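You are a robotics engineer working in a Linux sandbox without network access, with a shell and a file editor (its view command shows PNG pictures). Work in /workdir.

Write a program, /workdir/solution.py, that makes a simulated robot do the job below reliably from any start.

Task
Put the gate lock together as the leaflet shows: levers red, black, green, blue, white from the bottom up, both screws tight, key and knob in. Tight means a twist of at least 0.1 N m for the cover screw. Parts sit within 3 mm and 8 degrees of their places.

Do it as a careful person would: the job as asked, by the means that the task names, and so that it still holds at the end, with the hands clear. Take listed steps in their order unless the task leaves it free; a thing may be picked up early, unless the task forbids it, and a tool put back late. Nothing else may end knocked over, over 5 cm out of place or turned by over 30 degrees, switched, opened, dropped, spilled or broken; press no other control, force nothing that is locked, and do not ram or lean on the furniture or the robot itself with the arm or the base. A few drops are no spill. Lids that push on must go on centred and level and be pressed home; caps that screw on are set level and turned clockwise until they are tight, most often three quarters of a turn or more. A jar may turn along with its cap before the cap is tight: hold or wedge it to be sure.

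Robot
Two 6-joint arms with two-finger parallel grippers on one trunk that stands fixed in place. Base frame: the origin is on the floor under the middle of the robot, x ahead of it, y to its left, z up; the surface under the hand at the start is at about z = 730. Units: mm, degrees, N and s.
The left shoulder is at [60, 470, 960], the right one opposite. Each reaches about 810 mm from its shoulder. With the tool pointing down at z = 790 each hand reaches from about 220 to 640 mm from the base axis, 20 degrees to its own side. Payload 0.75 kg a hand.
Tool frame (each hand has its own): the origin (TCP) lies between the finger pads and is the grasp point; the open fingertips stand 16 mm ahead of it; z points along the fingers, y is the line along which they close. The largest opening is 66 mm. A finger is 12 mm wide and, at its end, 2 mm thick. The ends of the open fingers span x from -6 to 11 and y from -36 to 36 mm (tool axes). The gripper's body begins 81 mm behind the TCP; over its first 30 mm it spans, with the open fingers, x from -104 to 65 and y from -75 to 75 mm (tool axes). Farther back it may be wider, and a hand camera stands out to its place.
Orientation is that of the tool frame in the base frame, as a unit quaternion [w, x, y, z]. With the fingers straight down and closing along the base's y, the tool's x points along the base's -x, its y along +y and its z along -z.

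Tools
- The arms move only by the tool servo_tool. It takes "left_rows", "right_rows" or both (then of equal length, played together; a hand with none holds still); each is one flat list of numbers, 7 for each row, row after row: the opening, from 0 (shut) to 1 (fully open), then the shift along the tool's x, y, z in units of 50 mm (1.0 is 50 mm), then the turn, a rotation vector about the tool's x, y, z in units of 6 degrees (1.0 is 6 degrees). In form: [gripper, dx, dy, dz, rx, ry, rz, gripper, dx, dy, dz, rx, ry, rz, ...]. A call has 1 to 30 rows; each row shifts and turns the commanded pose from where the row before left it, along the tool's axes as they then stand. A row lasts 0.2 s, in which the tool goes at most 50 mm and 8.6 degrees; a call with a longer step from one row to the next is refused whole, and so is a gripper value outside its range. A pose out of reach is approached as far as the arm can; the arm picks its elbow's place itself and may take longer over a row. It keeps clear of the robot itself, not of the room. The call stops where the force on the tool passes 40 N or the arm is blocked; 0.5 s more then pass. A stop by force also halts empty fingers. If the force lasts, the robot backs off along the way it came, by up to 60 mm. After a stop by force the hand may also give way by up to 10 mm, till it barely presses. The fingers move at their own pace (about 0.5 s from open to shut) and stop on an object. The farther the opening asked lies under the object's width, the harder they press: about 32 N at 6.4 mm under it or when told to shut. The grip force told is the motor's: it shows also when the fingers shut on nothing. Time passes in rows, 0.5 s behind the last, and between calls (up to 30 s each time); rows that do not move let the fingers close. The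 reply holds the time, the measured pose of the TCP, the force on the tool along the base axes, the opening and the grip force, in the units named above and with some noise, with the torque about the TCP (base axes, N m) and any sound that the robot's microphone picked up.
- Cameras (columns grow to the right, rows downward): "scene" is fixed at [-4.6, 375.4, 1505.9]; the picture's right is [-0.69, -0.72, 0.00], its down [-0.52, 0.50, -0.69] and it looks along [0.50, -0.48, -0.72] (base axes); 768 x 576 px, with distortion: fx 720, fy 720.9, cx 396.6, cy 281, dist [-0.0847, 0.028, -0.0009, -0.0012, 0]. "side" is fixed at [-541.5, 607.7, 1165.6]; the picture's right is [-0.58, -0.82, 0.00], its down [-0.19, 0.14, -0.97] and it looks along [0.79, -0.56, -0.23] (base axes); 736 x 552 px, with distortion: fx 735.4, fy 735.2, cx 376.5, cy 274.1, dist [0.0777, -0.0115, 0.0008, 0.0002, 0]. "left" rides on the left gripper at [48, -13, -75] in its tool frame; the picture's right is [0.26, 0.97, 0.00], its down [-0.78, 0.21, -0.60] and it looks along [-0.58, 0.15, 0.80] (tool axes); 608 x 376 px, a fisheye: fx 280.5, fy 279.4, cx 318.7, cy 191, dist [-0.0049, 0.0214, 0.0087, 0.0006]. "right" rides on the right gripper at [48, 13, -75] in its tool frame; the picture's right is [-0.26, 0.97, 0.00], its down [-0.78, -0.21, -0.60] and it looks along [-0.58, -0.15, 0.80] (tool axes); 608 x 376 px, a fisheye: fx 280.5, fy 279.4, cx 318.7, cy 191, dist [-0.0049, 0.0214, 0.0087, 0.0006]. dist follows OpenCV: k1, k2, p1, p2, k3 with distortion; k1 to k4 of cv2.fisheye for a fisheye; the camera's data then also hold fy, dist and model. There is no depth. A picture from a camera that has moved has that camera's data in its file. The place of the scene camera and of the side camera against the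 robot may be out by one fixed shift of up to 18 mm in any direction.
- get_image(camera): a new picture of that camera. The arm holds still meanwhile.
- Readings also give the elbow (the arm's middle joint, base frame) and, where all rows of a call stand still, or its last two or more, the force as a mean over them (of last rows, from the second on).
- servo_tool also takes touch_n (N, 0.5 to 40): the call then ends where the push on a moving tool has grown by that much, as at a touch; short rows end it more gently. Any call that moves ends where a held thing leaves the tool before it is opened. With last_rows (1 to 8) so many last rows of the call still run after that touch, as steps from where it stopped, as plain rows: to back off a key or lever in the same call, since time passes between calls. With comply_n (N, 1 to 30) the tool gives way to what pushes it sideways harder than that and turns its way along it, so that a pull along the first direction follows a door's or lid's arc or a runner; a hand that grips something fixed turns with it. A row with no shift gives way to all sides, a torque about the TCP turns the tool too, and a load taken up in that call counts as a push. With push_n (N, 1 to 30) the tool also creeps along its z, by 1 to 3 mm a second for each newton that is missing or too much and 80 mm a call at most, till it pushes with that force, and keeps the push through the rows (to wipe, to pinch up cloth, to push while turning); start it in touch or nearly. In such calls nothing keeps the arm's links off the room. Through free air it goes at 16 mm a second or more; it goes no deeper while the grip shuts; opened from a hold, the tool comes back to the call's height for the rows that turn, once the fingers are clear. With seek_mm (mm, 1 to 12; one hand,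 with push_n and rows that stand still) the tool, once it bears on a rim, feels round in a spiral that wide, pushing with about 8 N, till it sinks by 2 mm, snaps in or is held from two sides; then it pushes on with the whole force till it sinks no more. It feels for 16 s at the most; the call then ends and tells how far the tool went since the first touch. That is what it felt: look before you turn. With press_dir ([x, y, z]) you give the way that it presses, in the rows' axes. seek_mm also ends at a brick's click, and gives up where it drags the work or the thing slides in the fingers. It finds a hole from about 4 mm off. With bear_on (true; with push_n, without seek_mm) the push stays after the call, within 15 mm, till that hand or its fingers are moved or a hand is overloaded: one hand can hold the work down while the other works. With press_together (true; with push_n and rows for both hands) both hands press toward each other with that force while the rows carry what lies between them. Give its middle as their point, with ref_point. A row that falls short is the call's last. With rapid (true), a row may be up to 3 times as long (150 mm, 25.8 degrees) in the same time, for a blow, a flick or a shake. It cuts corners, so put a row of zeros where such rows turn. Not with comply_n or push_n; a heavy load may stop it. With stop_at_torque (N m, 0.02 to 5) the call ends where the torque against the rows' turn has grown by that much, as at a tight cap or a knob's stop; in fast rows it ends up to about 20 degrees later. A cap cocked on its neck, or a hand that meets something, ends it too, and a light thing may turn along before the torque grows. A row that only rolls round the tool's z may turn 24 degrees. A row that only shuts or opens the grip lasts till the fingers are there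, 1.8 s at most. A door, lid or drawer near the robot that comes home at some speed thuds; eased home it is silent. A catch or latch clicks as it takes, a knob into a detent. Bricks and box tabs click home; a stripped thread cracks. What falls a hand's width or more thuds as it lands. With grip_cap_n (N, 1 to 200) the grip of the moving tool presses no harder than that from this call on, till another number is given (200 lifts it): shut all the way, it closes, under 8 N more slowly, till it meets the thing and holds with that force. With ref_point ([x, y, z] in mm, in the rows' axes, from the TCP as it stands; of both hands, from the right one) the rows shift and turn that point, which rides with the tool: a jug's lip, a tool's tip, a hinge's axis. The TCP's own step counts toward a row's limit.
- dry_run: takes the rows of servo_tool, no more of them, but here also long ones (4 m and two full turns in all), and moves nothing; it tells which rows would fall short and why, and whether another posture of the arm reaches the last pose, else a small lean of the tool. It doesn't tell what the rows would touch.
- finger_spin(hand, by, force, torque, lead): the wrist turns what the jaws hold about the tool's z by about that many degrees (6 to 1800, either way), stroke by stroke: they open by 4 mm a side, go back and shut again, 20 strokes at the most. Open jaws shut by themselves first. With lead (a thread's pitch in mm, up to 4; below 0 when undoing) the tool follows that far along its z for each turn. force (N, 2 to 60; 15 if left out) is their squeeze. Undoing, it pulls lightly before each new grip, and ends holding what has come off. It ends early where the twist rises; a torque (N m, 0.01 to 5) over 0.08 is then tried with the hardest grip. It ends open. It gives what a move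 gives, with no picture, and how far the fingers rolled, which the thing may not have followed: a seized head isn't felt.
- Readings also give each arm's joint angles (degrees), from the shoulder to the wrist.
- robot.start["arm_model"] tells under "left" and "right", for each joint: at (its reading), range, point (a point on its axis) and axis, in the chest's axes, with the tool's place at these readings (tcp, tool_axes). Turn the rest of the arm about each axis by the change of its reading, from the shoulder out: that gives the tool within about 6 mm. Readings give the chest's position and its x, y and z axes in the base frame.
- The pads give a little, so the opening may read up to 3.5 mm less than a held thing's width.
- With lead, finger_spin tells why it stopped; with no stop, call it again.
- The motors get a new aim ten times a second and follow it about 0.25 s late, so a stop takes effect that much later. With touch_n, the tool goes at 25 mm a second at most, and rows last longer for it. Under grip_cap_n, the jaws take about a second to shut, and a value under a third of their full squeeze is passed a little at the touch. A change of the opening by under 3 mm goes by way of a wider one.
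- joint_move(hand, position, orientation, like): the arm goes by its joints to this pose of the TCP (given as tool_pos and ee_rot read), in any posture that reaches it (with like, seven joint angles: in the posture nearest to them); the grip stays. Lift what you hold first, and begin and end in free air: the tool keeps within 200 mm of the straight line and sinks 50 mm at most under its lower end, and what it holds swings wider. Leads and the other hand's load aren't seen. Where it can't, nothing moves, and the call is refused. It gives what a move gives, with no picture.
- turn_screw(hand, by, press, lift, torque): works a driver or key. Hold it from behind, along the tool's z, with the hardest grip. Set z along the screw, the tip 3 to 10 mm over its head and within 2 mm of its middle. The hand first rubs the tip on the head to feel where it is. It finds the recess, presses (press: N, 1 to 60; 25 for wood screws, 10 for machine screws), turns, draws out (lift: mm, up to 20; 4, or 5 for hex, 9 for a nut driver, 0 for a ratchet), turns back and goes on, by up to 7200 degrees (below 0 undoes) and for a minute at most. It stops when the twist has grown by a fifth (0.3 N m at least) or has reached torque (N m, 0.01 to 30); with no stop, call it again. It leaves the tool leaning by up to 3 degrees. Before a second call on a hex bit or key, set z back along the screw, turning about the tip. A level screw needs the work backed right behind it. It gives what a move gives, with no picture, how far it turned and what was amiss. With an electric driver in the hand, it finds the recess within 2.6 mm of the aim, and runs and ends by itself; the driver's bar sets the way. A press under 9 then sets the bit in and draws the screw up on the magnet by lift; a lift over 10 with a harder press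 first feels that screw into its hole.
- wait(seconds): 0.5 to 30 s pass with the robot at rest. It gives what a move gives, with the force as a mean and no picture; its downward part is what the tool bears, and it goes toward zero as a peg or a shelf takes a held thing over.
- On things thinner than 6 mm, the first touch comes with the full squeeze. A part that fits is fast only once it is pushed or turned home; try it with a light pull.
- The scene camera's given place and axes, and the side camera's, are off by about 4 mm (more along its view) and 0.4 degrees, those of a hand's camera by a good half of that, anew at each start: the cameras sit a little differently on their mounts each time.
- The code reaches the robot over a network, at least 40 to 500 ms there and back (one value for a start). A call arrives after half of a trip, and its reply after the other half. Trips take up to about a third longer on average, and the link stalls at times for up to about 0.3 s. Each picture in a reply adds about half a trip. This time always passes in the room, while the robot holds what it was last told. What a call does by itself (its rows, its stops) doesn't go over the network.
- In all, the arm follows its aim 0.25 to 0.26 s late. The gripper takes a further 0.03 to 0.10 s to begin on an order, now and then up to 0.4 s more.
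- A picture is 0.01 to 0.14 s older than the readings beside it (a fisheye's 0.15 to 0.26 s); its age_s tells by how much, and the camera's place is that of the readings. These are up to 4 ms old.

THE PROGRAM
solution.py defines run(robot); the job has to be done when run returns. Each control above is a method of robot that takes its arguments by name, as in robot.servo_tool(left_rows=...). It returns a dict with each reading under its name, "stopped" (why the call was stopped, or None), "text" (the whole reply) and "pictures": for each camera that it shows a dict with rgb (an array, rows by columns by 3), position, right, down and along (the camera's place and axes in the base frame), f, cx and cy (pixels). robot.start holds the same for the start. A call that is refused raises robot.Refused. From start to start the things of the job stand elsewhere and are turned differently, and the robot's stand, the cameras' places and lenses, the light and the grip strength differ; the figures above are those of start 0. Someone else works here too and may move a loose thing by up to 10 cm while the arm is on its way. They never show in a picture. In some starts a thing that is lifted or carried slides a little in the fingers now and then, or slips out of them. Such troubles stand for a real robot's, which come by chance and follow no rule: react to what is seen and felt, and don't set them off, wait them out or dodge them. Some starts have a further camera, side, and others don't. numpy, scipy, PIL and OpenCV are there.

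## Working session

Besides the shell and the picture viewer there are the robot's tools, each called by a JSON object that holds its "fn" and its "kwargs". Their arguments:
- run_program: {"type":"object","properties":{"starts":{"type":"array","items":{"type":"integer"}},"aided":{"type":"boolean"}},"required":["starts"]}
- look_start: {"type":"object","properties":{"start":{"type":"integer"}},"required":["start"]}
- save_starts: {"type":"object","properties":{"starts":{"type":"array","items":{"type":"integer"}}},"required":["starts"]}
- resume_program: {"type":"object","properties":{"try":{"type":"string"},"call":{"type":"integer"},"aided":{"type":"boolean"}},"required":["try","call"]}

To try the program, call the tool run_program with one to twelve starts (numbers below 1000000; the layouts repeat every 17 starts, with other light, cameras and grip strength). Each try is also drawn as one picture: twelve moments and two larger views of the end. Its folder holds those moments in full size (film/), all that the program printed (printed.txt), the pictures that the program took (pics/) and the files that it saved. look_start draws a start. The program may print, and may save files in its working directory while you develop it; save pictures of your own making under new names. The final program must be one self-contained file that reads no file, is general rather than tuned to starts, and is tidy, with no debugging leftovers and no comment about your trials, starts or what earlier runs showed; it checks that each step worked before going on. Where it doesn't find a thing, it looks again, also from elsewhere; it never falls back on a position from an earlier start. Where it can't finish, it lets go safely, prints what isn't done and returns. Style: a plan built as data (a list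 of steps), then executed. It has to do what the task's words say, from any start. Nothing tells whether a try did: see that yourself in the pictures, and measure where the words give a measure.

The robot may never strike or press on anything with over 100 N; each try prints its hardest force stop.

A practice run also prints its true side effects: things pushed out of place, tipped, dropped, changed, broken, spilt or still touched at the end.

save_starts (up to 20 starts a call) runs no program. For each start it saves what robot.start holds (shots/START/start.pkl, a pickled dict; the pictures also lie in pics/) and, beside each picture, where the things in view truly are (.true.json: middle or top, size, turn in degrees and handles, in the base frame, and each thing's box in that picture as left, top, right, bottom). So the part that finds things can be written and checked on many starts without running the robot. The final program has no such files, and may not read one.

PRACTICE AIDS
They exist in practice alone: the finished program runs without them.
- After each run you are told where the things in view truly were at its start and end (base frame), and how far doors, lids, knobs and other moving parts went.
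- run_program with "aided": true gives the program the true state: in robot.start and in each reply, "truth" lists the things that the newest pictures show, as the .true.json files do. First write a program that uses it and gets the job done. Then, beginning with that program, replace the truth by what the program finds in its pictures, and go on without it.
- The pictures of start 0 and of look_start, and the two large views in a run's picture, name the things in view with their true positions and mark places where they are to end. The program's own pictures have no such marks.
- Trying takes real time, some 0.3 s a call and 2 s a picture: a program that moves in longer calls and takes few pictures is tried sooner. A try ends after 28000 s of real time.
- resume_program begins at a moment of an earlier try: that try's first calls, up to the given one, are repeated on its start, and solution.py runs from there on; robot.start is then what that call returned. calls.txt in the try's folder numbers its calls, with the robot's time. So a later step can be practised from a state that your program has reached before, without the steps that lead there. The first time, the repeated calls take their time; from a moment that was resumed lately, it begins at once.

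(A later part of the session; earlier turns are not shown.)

View /workdir/m1.png

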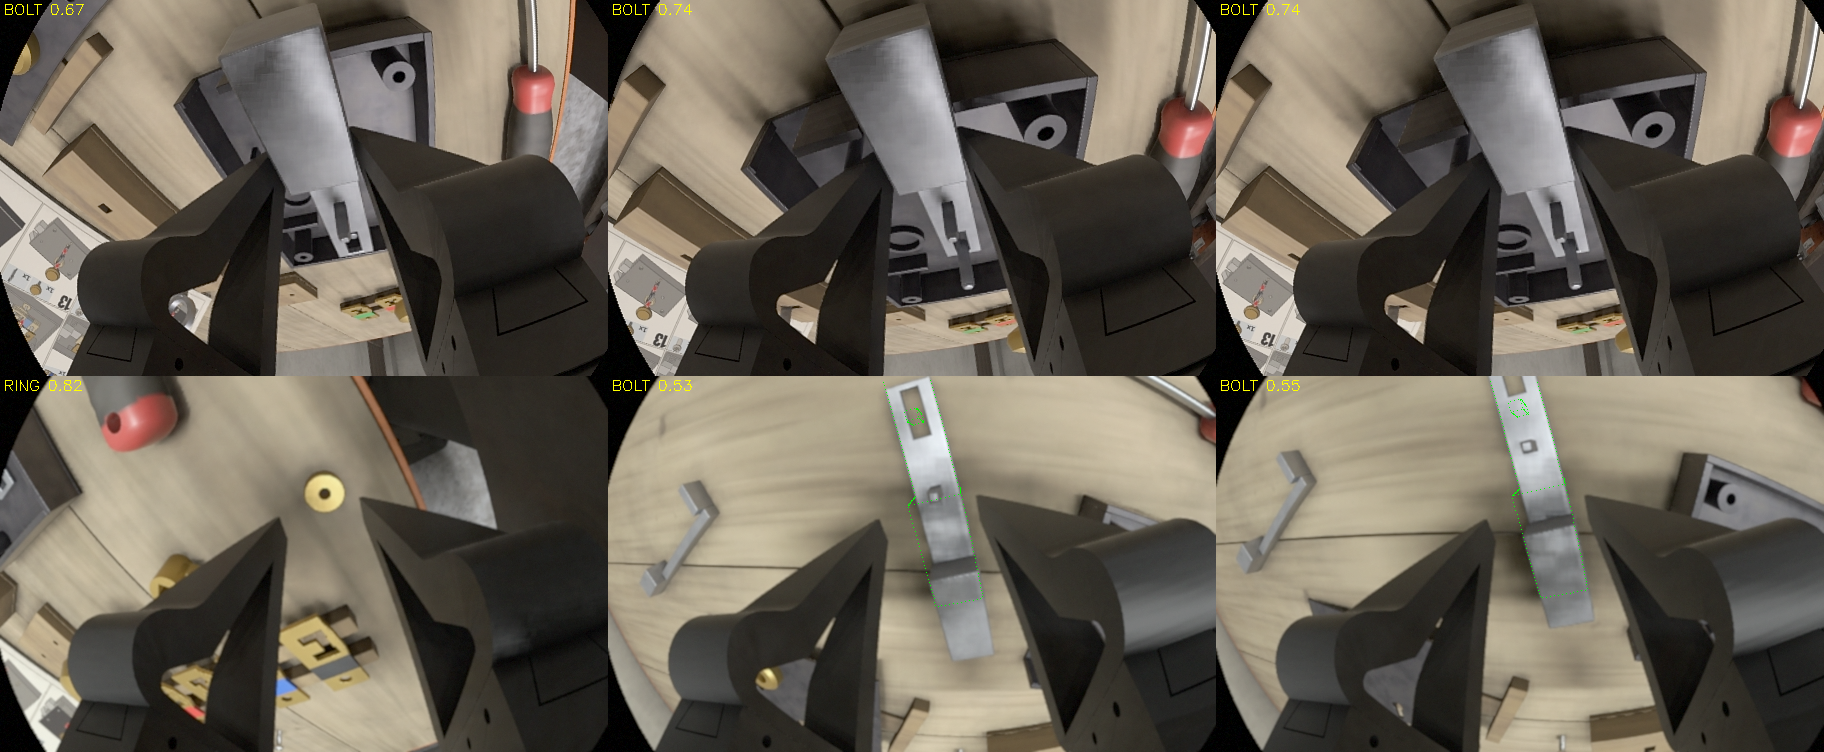

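```bash
cd /workdir; wc -l src/* dev/harness.py; cat src/10_geometry.py src/20_shapes.py src/25_models.py
```

```text
   154 src/10_geometry.py
   131 src/20_shapes.py
    95 src/25_models.py
   211 src/30_vision.py
   249 src/50_arm.py
    72 src/55_calibration.py
   128 src/60_parts.py
   173 src/65_finding.py
   162 src/70_scene.py
   170 src/75_routes.py
   240 src/80_skills.py
   296 src/90_plan.py
   149 dev/harness.py
  2230 total
"""Put the gate lock together with two arms, guided by the hand cameras.

Every thing is a small solid model that is found by its colours and then fitted to the edges in a
picture. The same fits calibrate the arms. Poses are 4x4 matrices, in mm and degrees.
"""
import functools
import itertools
import math
import time
from dataclasses import dataclass, field, replace

import cv2
import numpy as np
from scipy.spatial.transform import Rotation

TABLE = 730.0


# ---------------------------------------------------------------- geometry

def frame(rotation=None, position=(0, 0, 0)):
    pose = np.eye(4)
    pose[:3, 3] = position
    if rotation is not None:
        pose[:3, :3] = rotation
    return pose


def shift(x=0, y=0, z=0):
    return frame(None, (x, y, z))


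def turn(axis, degrees):
    i, j = {"x": (1, 2), "y": (2, 0), "z": (0, 1)}[axis]
    c, s = math.cos(math.radians(degrees)), math.sin(math.radians(degrees))
    pose = np.eye(4)
    pose[i, i], pose[i, j], pose[j, i], pose[j, j] = c, -s, s, c
    return pose


def inv(pose):
    return frame(pose[:3, :3].T, -pose[:3, :3].T @ pose[:3, 3])


def apply(pose, points):
    return np.asarray(points, float) @ pose[:3, :3].T + pose[:3, 3]


def twist(x):
    """The pose for a shift and a rotation vector."""
    return frame(cv2.Rodrigues(np.radians(x[3:]))[0], x[:3])


def untwist(pose):
    return np.r_[pose[:3, 3], np.degrees(Rotation.from_matrix(pose[:3, :3]).as_rotvec())]


def adjoint(pose):
    """Carries small twists from the pose's own axes into those that it is given in."""
    rotation = pose[:3, :3]
    matrix = np.zeros((6, 6))
    matrix[:3, :3] = matrix[3:, 3:] = rotation
    matrix[:3, 3:] = np.radians(np.cross(pose[:3, 3], rotation.T).T)
    return matrix


def unit(vectors):
    return vectors / (np.linalg.norm(vectors, axis=-1, keepdims=True) + 1e-12)


def angle(a, b):
    return math.degrees(math.acos(np.clip(a @ b, -1, 1)))


def heading(pose):
    return math.degrees(math.atan2(pose[1, 0], pose[0, 0]))


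def level(pose, height):
    return shift(*pose[:2, 3], height) @ turn("z", heading(pose))


def raised(pose, by):
    return shift(z=by) @ pose


def swung(pose, point, degrees):
    """Turned about the upright axis through a point."""
    return shift(*point) @ turn("z", degrees) @ shift(*-point) @ pose


def rescale(value, low, high):
    """0 at low, 1 at high, clipped."""
    return np.clip((value - low) / (high - low), 0, 1)


UP = np.array([0.0, 0.0, 1.0])
DOWN = turn("y", 180)


# ---------------------------------------------------------------- kinematics

SHOULDERS = {"left": (60, 470, 960), "right": (60, -470, 960)}
UPPER_ARM, FOREARM, HAND, ELBOW_OFFSET = 305.9, 300.0, 199.8, 11.3
JOINT_LOW = np.array([-170, -100, 24, -115, 10, -170])
JOINT_HIGH = np.array([170, 70, 140, 115, 121, 170])
JOINT_AXES = (2, 1, 1, 2, 1, 2)
JOINT_SIGNS = {"left": (-1, 1, 1, -1, 1, -1), "right": (1, 1, 1, 1, 1, 1)}


def joint_frames(hand, q):
    """The frames of the six joints, then that of the tool."""
    links = (turn("z", q[0]), turn("y", q[1] + ELBOW_OFFSET),
             shift(z=UPPER_ARM) @ turn("y", q[2] - ELBOW_OFFSET), turn("z", q[3]),
             shift(z=FOREARM) @ turn("y", q[4]), turn("z", q[5]), shift(z=HAND))
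    return list(itertools.accumulate(links, np.matmul, initial=shift(*SHOULDERS[hand])))[1:]


def forward(hand, q):
    return joint_frames(hand, q)[-1]


def wrist_reach(hand, pose):
    """The wrist's place as seen from the shoulder."""
    return pose[:3, 3] - HAND * pose[:3, 2] - SHOULDERS[hand]


def bearing(hand, point):
    x, y, _ = point - SHOULDERS[hand]
    return math.degrees(math.atan2(y, x))


def reach(hand, point):
    return np.linalg.norm((point - SHOULDERS[hand])[:2])


def inverse(hand, pose):
    """Joint angles, elbow up; the arm is stretched toward a pose that lies too far."""
    wrist = wrist_reach(hand, pose)
    d = np.clip(np.linalg.norm(wrist), 50, UPPER_ARM + FOREARM - 1.7)
    base = math.degrees(math.atan2(wrist[1], wrist[0]))
    lean = angle(unit(wrist), UP)
    upper = lean - math.degrees(math.acos((UPPER_ARM**2 + d * d - FOREARM**2) / (2 * UPPER_ARM * d)))
    lower = lean + math.degrees(math.acos((FOREARM**2 + d * d - UPPER_ARM**2) / (2 * FOREARM * d)))
    m = (turn("z", base) @ turn("y", lower))[:3, :3].T @ pose[:3, :3]
    return np.array([base, upper - ELBOW_OFFSET, lower - upper + ELBOW_OFFSET,
                     math.degrees(math.atan2(m[1, 2], m[0, 2])), angle(m[:, 2], UP),
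                     math.degrees(math.atan2(m[2, 1], -m[2, 0]))])


def joint_margin(hand, pose):
    """How many degrees the nearest joint limit is off; below zero where the pose is out of reach."""
    q = inverse(hand, pose)
    return min(np.min(q - JOINT_LOW), np.min(JOINT_HIGH - q))


# ---------------------------------------------------------------- solid models

def circle(x, y, radius, sides):
    a = np.arange(sides) * 2 * np.pi / sides
    radius *= 1 + (np.pi / sides) ** 2 / 3
    return np.c_[x + radius * np.cos(a), y + radius * np.sin(a)]


def prism(outline, z0, z1):
    return np.array([np.c_[outline, np.full(len(outline), z)] for z in (z0, z1)], float)


def box(x0, x1, y0, y1, z0, z1):
    return prism([(x0, y0), (x1, y0), (x1, y1), (x0, y1)], z0, z1)


def lathe(profile, x=0, y=0, sides=16):
    return np.array([np.c_[circle(x, y, r, sides), np.full(sides, z)] for r, z in profile])


def rod(x, y, radius, z0, z1, sides=16):
    return lathe([(radius, z0), (radius, z1)], x, y, sides)


def area_normal(ring):
    return np.cross(ring - ring[0], np.roll(ring, -1, 0) - ring[0]).sum(0)


MARKS = ("line", "red", "black", "green", "blue", "white")


class Shape:
    """Pieces, each a stack of rings and a kind: a material, "hole", "pit" or one of the flat MARKS."""

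    def __init__(self, pieces, step=2.0):
        self.pieces = pieces
        lines, faces = [], []
        for rings, kind in pieces:
            if area_normal(rings[0]) @ (rings[-1] - rings[0]).mean(0) < 0:
                rings = rings[:, ::-1]
            lines += self._lines(rings, kind)
            faces += self._faces(rings, kind)
        self.triangles, self.normals, self.signs = map(np.array, zip(*faces))
        start, end, first, second, marked = map(np.array, zip(*lines))
        lengths = np.linalg.norm(end - start, axis=1)
        counts = np.maximum(1, np.round(lengths / step)).astype(int)
        line = np.repeat(np.arange(len(counts)), counts)
        along = np.concatenate([(np.arange(n) + 0.5) / n for n in counts])
        self.points = start[line] + (end - start)[line] * along[:, None]
        self.tangents = unit(end - start)[line]
        self.lengths = (lengths / counts)[line]
        self.sides = first[line], second[line]
        self.sharp = (((first * second).sum(1) < 0.8) | marked)[line]
        solids = [rings for rings, kind in pieces if kind not in ("hole", "pit", *MARKS)]
        self.corners = np.concatenate([rings.reshape(-1, 3) for rings in solids])
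        self.middle = (self.corners.min(0) + self.corners.max(0)) / 2
        self.radius = np.linalg.norm(self.corners - self.middle, axis=1).max()
        self.blocks = np.array([self._block(rings) for rings in solids])

    @staticmethod
    def _normals(rings, kind):
        """Outward normals of the bottom cap, the side faces and the top cap."""
        following = np.roll(rings, -1, 1)
        sides = unit(np.cross(following[1:] - rings[:-1], rings[1:] - following[:-1]))
        top, bottom = unit(area_normal(rings[-1])), -unit(area_normal(rings[0]))
        return top if kind == "pit" else bottom, -sides if kind in ("hole", "pit") else sides, top

    def _lines(self, rings, kind):
        bottom, sides, top = self._normals(rings, kind)
        levels, n = rings.shape[:2]
        if kind in MARKS:
            return [(rings[-1, j - 1], rings[-1, j], top, top, True) for j in range(n)]
        normals = np.concatenate([np.tile(bottom, (1, n, 1)), sides, np.tile(top, (1, n, 1))])
        return ([(rings[i, j], rings[i, (j + 1) % n], normals[i, j], normals[i + 1, j], False)
                 for i in range(levels) for j in range(n)]
                + [(rings[i, j], rings[i + 1, j], sides[i, j - 1], sides[i, j], False)
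                   for i in range(levels - 1) for j in range(n)])

    def _faces(self, rings, kind):
        """Triangles with a sign: the caps of holes and pits cancel the faces that they lie in."""
        if kind in MARKS:
            return []
        bottom, sides, top = self._normals(rings, kind)
        levels, n = rings.shape[:2]
        faces = []
        for i, j in itertools.product(range(levels - 1), range(n)):
            a, b, c, d = rings[i, j], rings[i, (j + 1) % n], rings[i + 1, (j + 1) % n], rings[i + 1, j]
            faces += [((a, b, c), sides[i, j], 1), ((a, c, d), sides[i, j], 1)]
        for ring, normal, cut in ((rings[0], bottom, kind == "hole"), (rings[-1], top, kind in ("hole", "pit"))):
            areas = np.cross(ring[1:-1] - ring[0], ring[2:] - ring[0]) @ top
            faces += [((ring[0], ring[j], ring[j + 1]), normal, np.sign(area) * (-1 if cut else 1))
                      for j, area in enumerate(areas, 1) if abs(area) > 1e-6]
        return faces

    @staticmethod
    def _block(rings):
        """The room that a piece takes as seen from above: middle, half size, radius of its corners, and top."""
        low, high = rings.min((0, 1)), rings.max((0, 1))
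        half = (high - low)[:2] / 2
        round_piece = abs(half[0] - half[1]) < 0.01 and rings.shape[1] > 8
        return np.r_[low[:2] + half, half, half[0] * round_piece, high[2]]

    def hits(self, eye, points):
        """Which faces, of those that are turned to the eye, lie between it and each point."""
        facing = np.flatnonzero(((eye - self.triangles[:, 0]) * self.normals).sum(1) > 0)
        corners = self.triangles[facing] - eye
        planes = np.cross(corners, np.roll(corners, -1, 1))
        volume = (planes[:, 0] * corners[:, 2]).sum(1)
        planes = (planes * np.sign(volume)[:, None, None]).astype(np.float32)
        rays = (points - eye - 0.7 * unit(points - eye) + (3e-4, 6e-4, 1e-4)).astype(np.float32)
        a, b, c = (rays @ planes[:, k].T for k in range(3))
        return facing, (a > 0) & (b > 0) & (c > 0) & (a + b + c > np.abs(volume).astype(np.float32))

    def hides(self, eye, points):
        facing, crossed = self.hits(eye, points)
        return crossed @ self.signs[facing].astype(np.float32) > 0.5

    def seen_edges(self, eye):
        view = unit(eye - self.points)
        a, b = ((view * normals).sum(1) for normals in self.sides)
        index = np.flatnonzero(np.where(self.sharp, (a > 0.03) | (b > 0.03), a * b < 0))
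        return index[~self.hides(eye, self.points[index] + 0.15 * (self.sides[0] + self.sides[1])[index])]

    def distance(self, points):
        """Rough distance of each point from the solid and the room under it, below zero inside."""
        rounding, dz = self.blocks[:, 4], points[:, 2:] - self.blocks[:, 5]
        dx, dy = (np.abs(points[:, [k]] - self.blocks[:, k]) - self.blocks[:, k + 2] + rounding for k in (0, 1))
        flat = np.hypot(np.maximum(dx, 0), np.maximum(dy, 0)) + np.minimum(np.maximum(dx, dy), 0) - rounding
        return (np.hypot(np.maximum(flat, 0), np.maximum(dz, 0)) + np.minimum(np.maximum(flat, dz), 0)).min(1)


# The origin of each model lies in its bottom face. The case's x points to the end with the gaps.

CASE = Shape([
    (box(-85, 85, -60, -56, 0, 29), "dark"), (box(-85, 85, 56, 60, 0, 29), "dark"),
    (box(-85, -81, -56, 56, 0, 29), "dark"), (box(-81, 85, -56, 56, 0, 4), "dark"),
    (box(81, 85, -56, -16, 4, 29), "dark"), (box(81, 85, 12, 35, 4, 29), "dark"),
    (box(81, 85, 54.6, 56, 4, 29), "dark"),
    (rod(-68, 43, 7.6, 4, 29), "dark"), (rod(-68, 43, 2.6, 12, 29, 12), "pit"),
    (rod(66, -43, 7.6, 4, 29), "dark"), (rod(66, -43, 2.6, 12, 29, 12), "pit"),
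    (lathe([(3.9, 4), (3.9, 35), (2.7, 37)], -40, -2), "dark"), (rod(2, -36, 1.9, 4, 27, 12), "dark"),
    (lathe([(3, 4), (3, 34.5), (1.8, 36.5)], 66, 23, 12), "dark"),
    (rod(-18, 32, 13.6, 4, 8.2, 24), "dark"), (rod(-18, 32, 10.4, 4, 8.2, 24), "pit"),
    (box(-48, -44.7, 24.4, 55.5, 4, 14), "dark"), (box(10.5, 30, 41.7, 44.8, 4, 14), "dark")], 2.5)

BOLT = Shape([
    (box(22.2, 77.4, -12.5, 12.5, 0, 24.1), "steel"), (box(-78, 22.2, -11.6, 11.6, 0, 3.3), "steel"),
    (box(-74.4, -47.4, -5, 5, 0, 3.3), "hole"), (box(-20.6, -15.6, -2.8, 2.8, 3.3, 23.5), "steel")])

LATCH = Shape([
    (prism([(30.4, 0), (72, 0), (72, 4), (57.6, 23.9), (30.4, 23.9)], -8.75, 8.75)[..., [0, 2, 1]], "steel"),
    (box(-72.2, 30.4, 2, 9.2, 0, 11.2), "steel"), (box(-72.2, -64.3, -21.4, 2, 0, 17), "steel")])

RING = Shape([(rod(0, 0, 9.2, 0, 8.6, 20), "brass"), (rod(0, 0, 2.75, 0, 8.6, 12), "hole")], 1.0)

FOLLOWER = Shape([
    (rod(0, 0, 10.2, 0, 24.2, 24), "brass"), (box(-4.3, 4.3, -4.3, 4.3, 0, 24.2), "hole"),
    (box(-16.05, -8.4, -10.95, 10.95, 5.75, 16.45), "brass")], 1.2)

KEYHOLE = np.r_[np.roll(circle(2, -36.3, 6.1, 12), 2, 0)[:-1], [(-1.1, -54.5), (5.1, -54.5)]]
COVER = Shape([
    (box(-85, 85, -60, 60, 0, 2.6), "dark"), (lathe([(16, 2.6), (16, 9.3), (13.1, 12.7)], -18, 32, 24), "brass"),
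    (rod(-18, 32, 6.05, 0, 12.7), "hole"), (prism(KEYHOLE, 0, 2.6), "hole"),
    (rod(-68, 43, 3.4, 0, 2.6, 12), "hole"), (rod(66, -43, 3.4, 0, 2.6, 12), "hole"),
    (rod(-40, -2, 4.55, 0, 2.6, 12), "hole"), (rod(66, 23, 3.7, 0, 2.6, 12), "hole")])

SCREW = Shape([
    (lathe([(1.9, 0), (2.75, 1), (2.75, 20)], sides=12), "steel"),
    (lathe([(5.4, 20), (5.4, 22), (5.05, 23), (4.3, 23.7), (3, 24)]), "steel")], 0.8)

KEY = Shape([
    (rod(0, 68, 17.85, -2.9, 2.9, 24)[..., [2, 0, 1]], "steel"),
    (rod(0, 68, 13.2, -2.9, 2.9, 24)[..., [2, 0, 1]], "hole"),
    (rod(0, 0, 4.7, 0, 52.3), "steel"), (box(-1.75, 1.75, -16.2, -4.1, 0.8, 15), "steel")], 1.5)

KNOB = Shape([
    (box(-4, 4, -4, 4, 0, 31), "steel"), (rod(0, 0, 10.8, 31, 37, 20), "brass"), (rod(0, 0, 8, 37, 44), "brass"),
    (lathe([(11, 44), (17, 47), (20.9, 51), (23, 57), (22.2, 62), (19, 68), (10, 71.5), (2, 72.5)], sides=24), "brass")],
    1.5)

KEY_BLOCK = Shape([(box(-100, 100, -27, 27, 0, 30), "wood")], 3)
KEY_IN_BLOCK = shift(-50, 0, 6)


def lever(colour, belly, gate):
    """The origin lies in the pivot hole; the belly and the gate in the window differ by colour."""
    low, high = gate - 3.6, gate + 3.6
    body = [(-11, -15), (22.3, -15), (34.1, -15 - belly), (50.1, -15 - belly), (61.5, -15), (66, -15), (66, 15),
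            (-11, 15)]
    window = [(30.1, -11.6), (38, -11.6), (38, low), (48.1, low), (48.1, -11.6), (56, -11.6), (56, 5.7),
              (48.1, 5.7), (48.1, high), (38, high), (38, 5.7), (30.1, 5.7)]
    top = 3.6
    return Shape([(prism(body, 0, top), "brass"), (rod(0, 0, 4.6, 0, top), "hole"), (prism(window, 0, top), "hole"),
                  (box(8.1, 25.9, -15, 15, top, top + 0.05), colour)], 1.5)


def finger_pieces(side, grow=0.0):
    """One finger, its tip on the tool's middle plane: a wedge, a knuckle and a base."""
    g = grow
    wedge = np.array([[(22.8 + g, 7.3 - g, -57), (23.3 + g, 32.8 + g, -57), (-21.6 - g, 32.8 + g, -57),
                       (-27.6 - g, 7.3 - g, -57)],
                      [(8.8 + g, -g, 16 + g), (8.8 + g, 1.5 + g, 16 + g), (-1.2 - g, 1.5 + g, 16 + g),
                       (-1.2 - g, -g, 16 + g)]])
    knuckle = rod(18.8, -49.9, 8.8 + g, 7.3 - g, 25.7 + g, 20)[..., [0, 2, 1]]
    window = np.array([[(2.5, 1.75 + y, -1.6), (11, 6.1 + y, -45), (-13.3, 6.1 + y, -45)] for y in (0.01, -0.01)])
    pieces = [(wedge, "dark"), (knuckle, "dark"), (box(-22, 23, 7, 34, -90, -57), "dark"), (window, "line")]
    return [(rings * (1, side, 1), kind) for rings, kind in pieces]


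FINGERS = {side: Shape(finger_pieces(side), 1.5) for side in (-1, 1)}
FINGER_SHADOWS = {side: Shape(finger_pieces(side, 1.0)[:3], 50) for side in (-1, 1)}


def finger_shadows(tool, width):
    return [(FINGER_SHADOWS[side], tool @ shift(y=side * width / 2)) for side in (-1, 1)]


def finger_pair(width):
    """The edges of both fingers that stand out well in the hand's own picture."""
    shape = Shape([(rings + (0, side * width / 2, 0), kind) for side in (-1, 1) for rings, kind in finger_pieces(side)],
                  1.5)
    x, z = shape.points[:, 0], shape.points[:, 2]
    shape.lengths = shape.lengths * ((z > -36) | ((z > -50) & (x < -15)) | ((z > -57) & (x > 24)))
    return shape
```

```bash
cd /workdir; cat src/30_vision.py
```

```text
# ---------------------------------------------------------------- pictures and edge fitting

TRUST = 0.15    # the weight of a pixel's length of edge; it is low as the errors along an edge go together


def sample(image, pixels):
    pixels = pixels.astype(np.float32)
    return cv2.remap(image, pixels[..., 0], pixels[..., 1], cv2.INTER_LINEAR, borderMode=cv2.BORDER_REPLICATE)


class Picture:
    """A fisheye picture from a hand, with the arm's state when it was taken."""

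    def __init__(self, arm, data):
        self.arm, self.q, self.width = arm, arm.q.copy(), arm.width
        self.data, self.rgb = data, data["rgb"]
        self.focal, self.centre = np.array([data["f"], data["fy"]]), np.array([data["cx"], data["cy"]])
        self.distortion = data["dist"]
        self.image = cv2.GaussianBlur(np.sqrt(self.rgb.astype(np.float32) + 6) * 16, (0, 0), 0.6)
        self.responses = self.materials = None
        self.update()

    def update(self):
        """Take over the arm's newest calibration."""
        self.tool = self.arm.true_pose(self.q)
        self.pose = self.tool @ self.arm.mount
        self.eye = self.pose[:3, 3]

    def project(self, points):
        local = (points - self.eye) @ self.pose[:3, :3]
        radius = np.hypot(local[..., 0], local[..., 1]) + 1e-9
        theta = np.arctan2(radius, local[..., 2])
        t, (k1, k2, k3, k4) = theta * theta, self.distortion
        scale = theta * (1 + t * (k1 + t * (k2 + t * (k3 + t * k4)))) / radius
        return local[..., :2] * scale[..., None] * self.focal + self.centre

    def rays(self, pixels):
        flat = (pixels - self.centre) / self.focal
        radius = np.linalg.norm(flat, axis=-1) + 1e-9
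        grid = np.linspace(0, 1.4, 60)
        theta = np.interp(radius, grid * np.polyval([*self.distortion[::-1], 1], grid * grid), grid)
        local = np.concatenate([flat * (np.sin(theta) / radius)[..., None], np.cos(theta)[..., None]], -1)
        return local @ self.pose[:3, :3].T

    def inside(self, pixels):
        height, width = self.rgb.shape[:2]
        u, v = pixels[..., 0], pixels[..., 1]
        return (u > 3) & (u < width - 4) & (v > 3) & (v < height - 4) & (np.hypot(u - width / 2, v - height / 2) < 295)

    def fingers(self):
        return finger_shadows(self.tool, self.width)

    def hidden(self, points, solids):
        """Which points lie behind one of the (shape, pose) pairs."""
        covered = np.zeros(len(points), bool)
        for shape, pose in solids:
            eye, local = apply(inv(pose), self.eye), apply(inv(pose), points)
            rays, middle = unit(local - eye), shape.middle - eye
            near = ~covered & (np.linalg.norm(np.cross(rays, middle), axis=1) < shape.radius)
            if near.any():
                covered[near] = shape.hides(eye, local[near])
        return covered

    def outline(self, shape, pose, solids):
        """The visible edge points of a shape: in space, in the picture, their normals and their weights."""
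        index = shape.seen_edges(apply(inv(pose), self.eye))
        index = index[(shape.lengths[index] > 0) & self.inside(self.project(apply(pose, shape.points[index])))]
        index = index[~self.hidden(apply(pose, shape.points[index]), solids)]
        points = apply(pose, shape.points[index])
        pixels = self.project(points)
        along = (self.project(points + 0.1 * shape.tangents[index] @ pose[:3, :3].T) - pixels) * 10
        weights = np.minimum(np.linalg.norm(along, axis=1) * shape.lengths[index], 4)
        return points, pixels, unit(along)[:, ::-1] * (1, -1), weights

    def gradients(self, points, pivot):
        """How the points move in the picture with a twist about the pivot: n x 2 x 6."""
        pixels = self.project(points)
        moves = np.stack([(self.project(points + 0.01 * axis) - pixels) * 100 for axis in pivot[:3, :3].T], -1)
        return np.concatenate([moves, np.radians(np.cross(apply(inv(pivot), points)[:, None], moves))], -1)

    def nearest_edges(self, pixels, normals, reach):
        """For each point, how far along its normal the likeliest edge lies, and how clear it is."""
        steps = np.arange(-reach - 1.5, reach + 1.51, 0.5)
        lines = pixels[:, None] + normals[:, None] * steps[:, None]
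        along = normals[:, None, ::-1] * (1, -1)
        profile = sum(sample(self.image, lines + k * along) for k in (-1, 0, 1)) / 3
        slope = np.linalg.norm(profile[:, 2:] - profile[:, :-2], axis=2) / math.sqrt(3)
        before, here, after, steps = slope[:, :-2], slope[:, 1:-1], slope[:, 2:], steps[2:-2]
        peak = (here >= after) & (here > before) & (here > 1.25)
        best = (peak * (here / (here + 5)) ** 2 * np.exp(-0.5 * (steps / (0.6 * reach)) ** 2)).argmax(1)
        at = np.arange(len(pixels)), best
        a, b, c = before[at], here[at], after[at]
        return steps[best] + 0.5 * np.clip(0.5 * (a - c) / (a - 2 * b + c - 1e-6), -1, 1), peak[at] * b * b / (b * b + 6)

    def edge_response(self, level):
        """Edge strength (0 to 255) in twelve directions, spread widely (level 0) to not at all (level 2)."""
        if self.responses is None:
            gx, gy = (cv2.Sobel(self.image, cv2.CV_32F, *d, scale=1 / 8) for d in ((1, 0), (0, 1)))
            mean = np.full((1, 3), 1 / 3)
            cos, sin = cv2.transform(gx * gx - gy * gy, mean), cv2.transform(2 * gx * gy, mean)
            size = cv2.magnitude(cos, sin) + 1e-6
            maps = [(255 * np.maximum(cos * math.cos(a) + sin * math.sin(a), 0) ** 2 / (size * (size + 9))).astype(np.uint8)
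                    for a in np.arange(12) * np.pi / 6]
            self.responses = [np.stack([cv2.GaussianBlur(cv2.dilate(m, np.ones((r + 1, r + 1))), (0, 0), 0.5 + r / 2)
                                        for m in maps]) for r in (4, 2, 0)]
        return self.responses[level]


@dataclass
class Fit:
    pose: np.ndarray
    length: float = 1.0             # of the model's visible edges, in pixels
    support: float = 0.0            # the part of that length which the pictures bear out
    information: np.ndarray = None  # about the shape's own axes

    @property
    def score(self):
        return self.support / self.length


@dataclass
class Guess:
    """A shape at a pose that may be off by sigma (mm, degrees) in the pivot's axes."""
    shape: Shape
    pose: np.ndarray
    pivot: np.ndarray
    sigma: tuple
    solids: list = field(default_factory=list)
    behind_fingers: bool = True

    def moved(self, x):
        return self.pivot @ twist(x) @ inv(self.pivot) @ self.pose

    def outline(self, picture, x):
        solids = self.solids + (picture.fingers() if self.behind_fingers else [])
        return picture.outline(self.shape, self.moved(x), solids)

    def refine(self, pictures, x=np.zeros(6), reaches=(4, 3, 2, 2)):
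        """Pull the model's edges onto the nearest ones in the pictures."""
        prior = np.diag(1 / np.array(self.sigma, float) ** 2)
        for reach in reaches:
            rows = []
            for picture in pictures:
                points, pixels, normals, lengths = self.outline(picture, x)
                if len(points) >= 8:
                    pivot = frame(self.pivot[:3, :3], apply(self.pivot, x[:3]))
                    slopes = np.einsum("nk,nkj->nj", normals, picture.gradients(points, pivot))
                    rows.append((slopes, lengths, *picture.nearest_edges(pixels, normals, reach)))
            if not rows:
                return Fit(self.pose)
            slopes, lengths, offsets, clarity = map(np.concatenate, zip(*rows))
            step = np.zeros(6)
            for width in (0.7, 0.45, 0.3):
                misfit = (offsets - slopes @ step) / (width * reach)
                weights = TRUST * clarity * lengths * (2 / reach / (1 + misfit**2)) ** 2
                information = slopes.T @ (slopes * weights[:, None])
                step = np.linalg.solve(information + prior, slopes.T @ (weights * offsets) - prior @ x)
            x = np.r_[x[:3] + step[:3], untwist(twist(step) @ twist(x))[3:]]
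        support = clarity * lengths @ np.exp(-0.5 * ((offsets - slopes @ step) / 0.6) ** 2)
        carry = adjoint(inv(pivot) @ self.moved(x))
        return Fit(self.moved(x), lengths.sum(), support, carry.T @ information @ carry)

    def search(self, pictures, tries=2000, keep=3):
        """Try many poses around the guess against the edge maps, and refine the best few."""
        random, sigma = np.random.default_rng(0), np.array(self.sigma, float)
        views, metric = [], np.zeros((6, 6))
        for picture in pictures:
            points, pixels, normals, lengths = self.outline(picture, np.zeros(6))
            if len(points) >= 8:
                some = random.permutation(len(points))[:max(60, 160 // len(pictures))]
                moves, normals = picture.gradients(points[some], self.pivot), normals[some]
                direction = np.round(np.arctan2(normals[:, 1], normals[:, 0]) * 12 / np.pi).astype(int) % 12
                views.append((picture, pixels[some] + 0.5, moves, direction, lengths[some] * len(points) / len(some)))
                slopes = np.einsum("nk,nkj->nj", normals, moves)
                metric += slopes.T @ slopes / len(some)
        if not views:
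            return Fit(self.pose)
        metric /= len(views)

        def rate(xs, level):
            total = 0
            for picture, pixels, moves, direction, lengths in views:
                response = picture.edge_response(level)
                u, v = (np.clip(pixels[:, k] + xs @ moves[:, k].T, 0, response.shape[2 - k] - 1).astype(int)
                        for k in (0, 1))
                total = total + response[direction, v, u] @ lengths / 255
            return total / sum(view[4].sum() for view in views) - 0.004 * ((xs / sigma) ** 2).sum(1)

        xs = random.normal(size=(tries, 6)) * sigma
        xs[0] = 0
        xs = xs[np.argsort(-rate(xs, 0))[:40]]
        for level, spread in ((0, 3), (0, 2), (1, 1.5), (1, 1), (2, 0.6)):
            scatter = np.linalg.cholesky(np.linalg.inv(metric * 3 / spread**2 + np.diag(2 / sigma**2)))
            near = xs[:, None] + random.normal(size=(len(xs), 40, 6)) @ scatter.T
            near[:, 0] = xs
            rates = rate(near.reshape(-1, 6), level).reshape(len(xs), -1)
            xs = near[np.arange(len(xs)), rates.argmax(1)][np.argsort(-rates.max(1))]
        distinct = []
        for x in xs:
            if all((x - other) @ metric @ (x - other) > 2 for other in distinct):
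                distinct.append(x)
        return max((self.refine(pictures, x) for x in distinct[:keep]), key=lambda fit: fit.score)

    def search_twice(self, picture, wider, margin=0.03):
        """The fit near the guess, unless a wider search finds a clearly better one; few edges tell less."""
        near = self.search([picture])
        far = replace(self, sigma=np.hypot(self.sigma, wider)).search([picture])
        better = far.score > near.score + margin + 16 / (far.support + 1) and far.support > near.support
        return far if better else near
```

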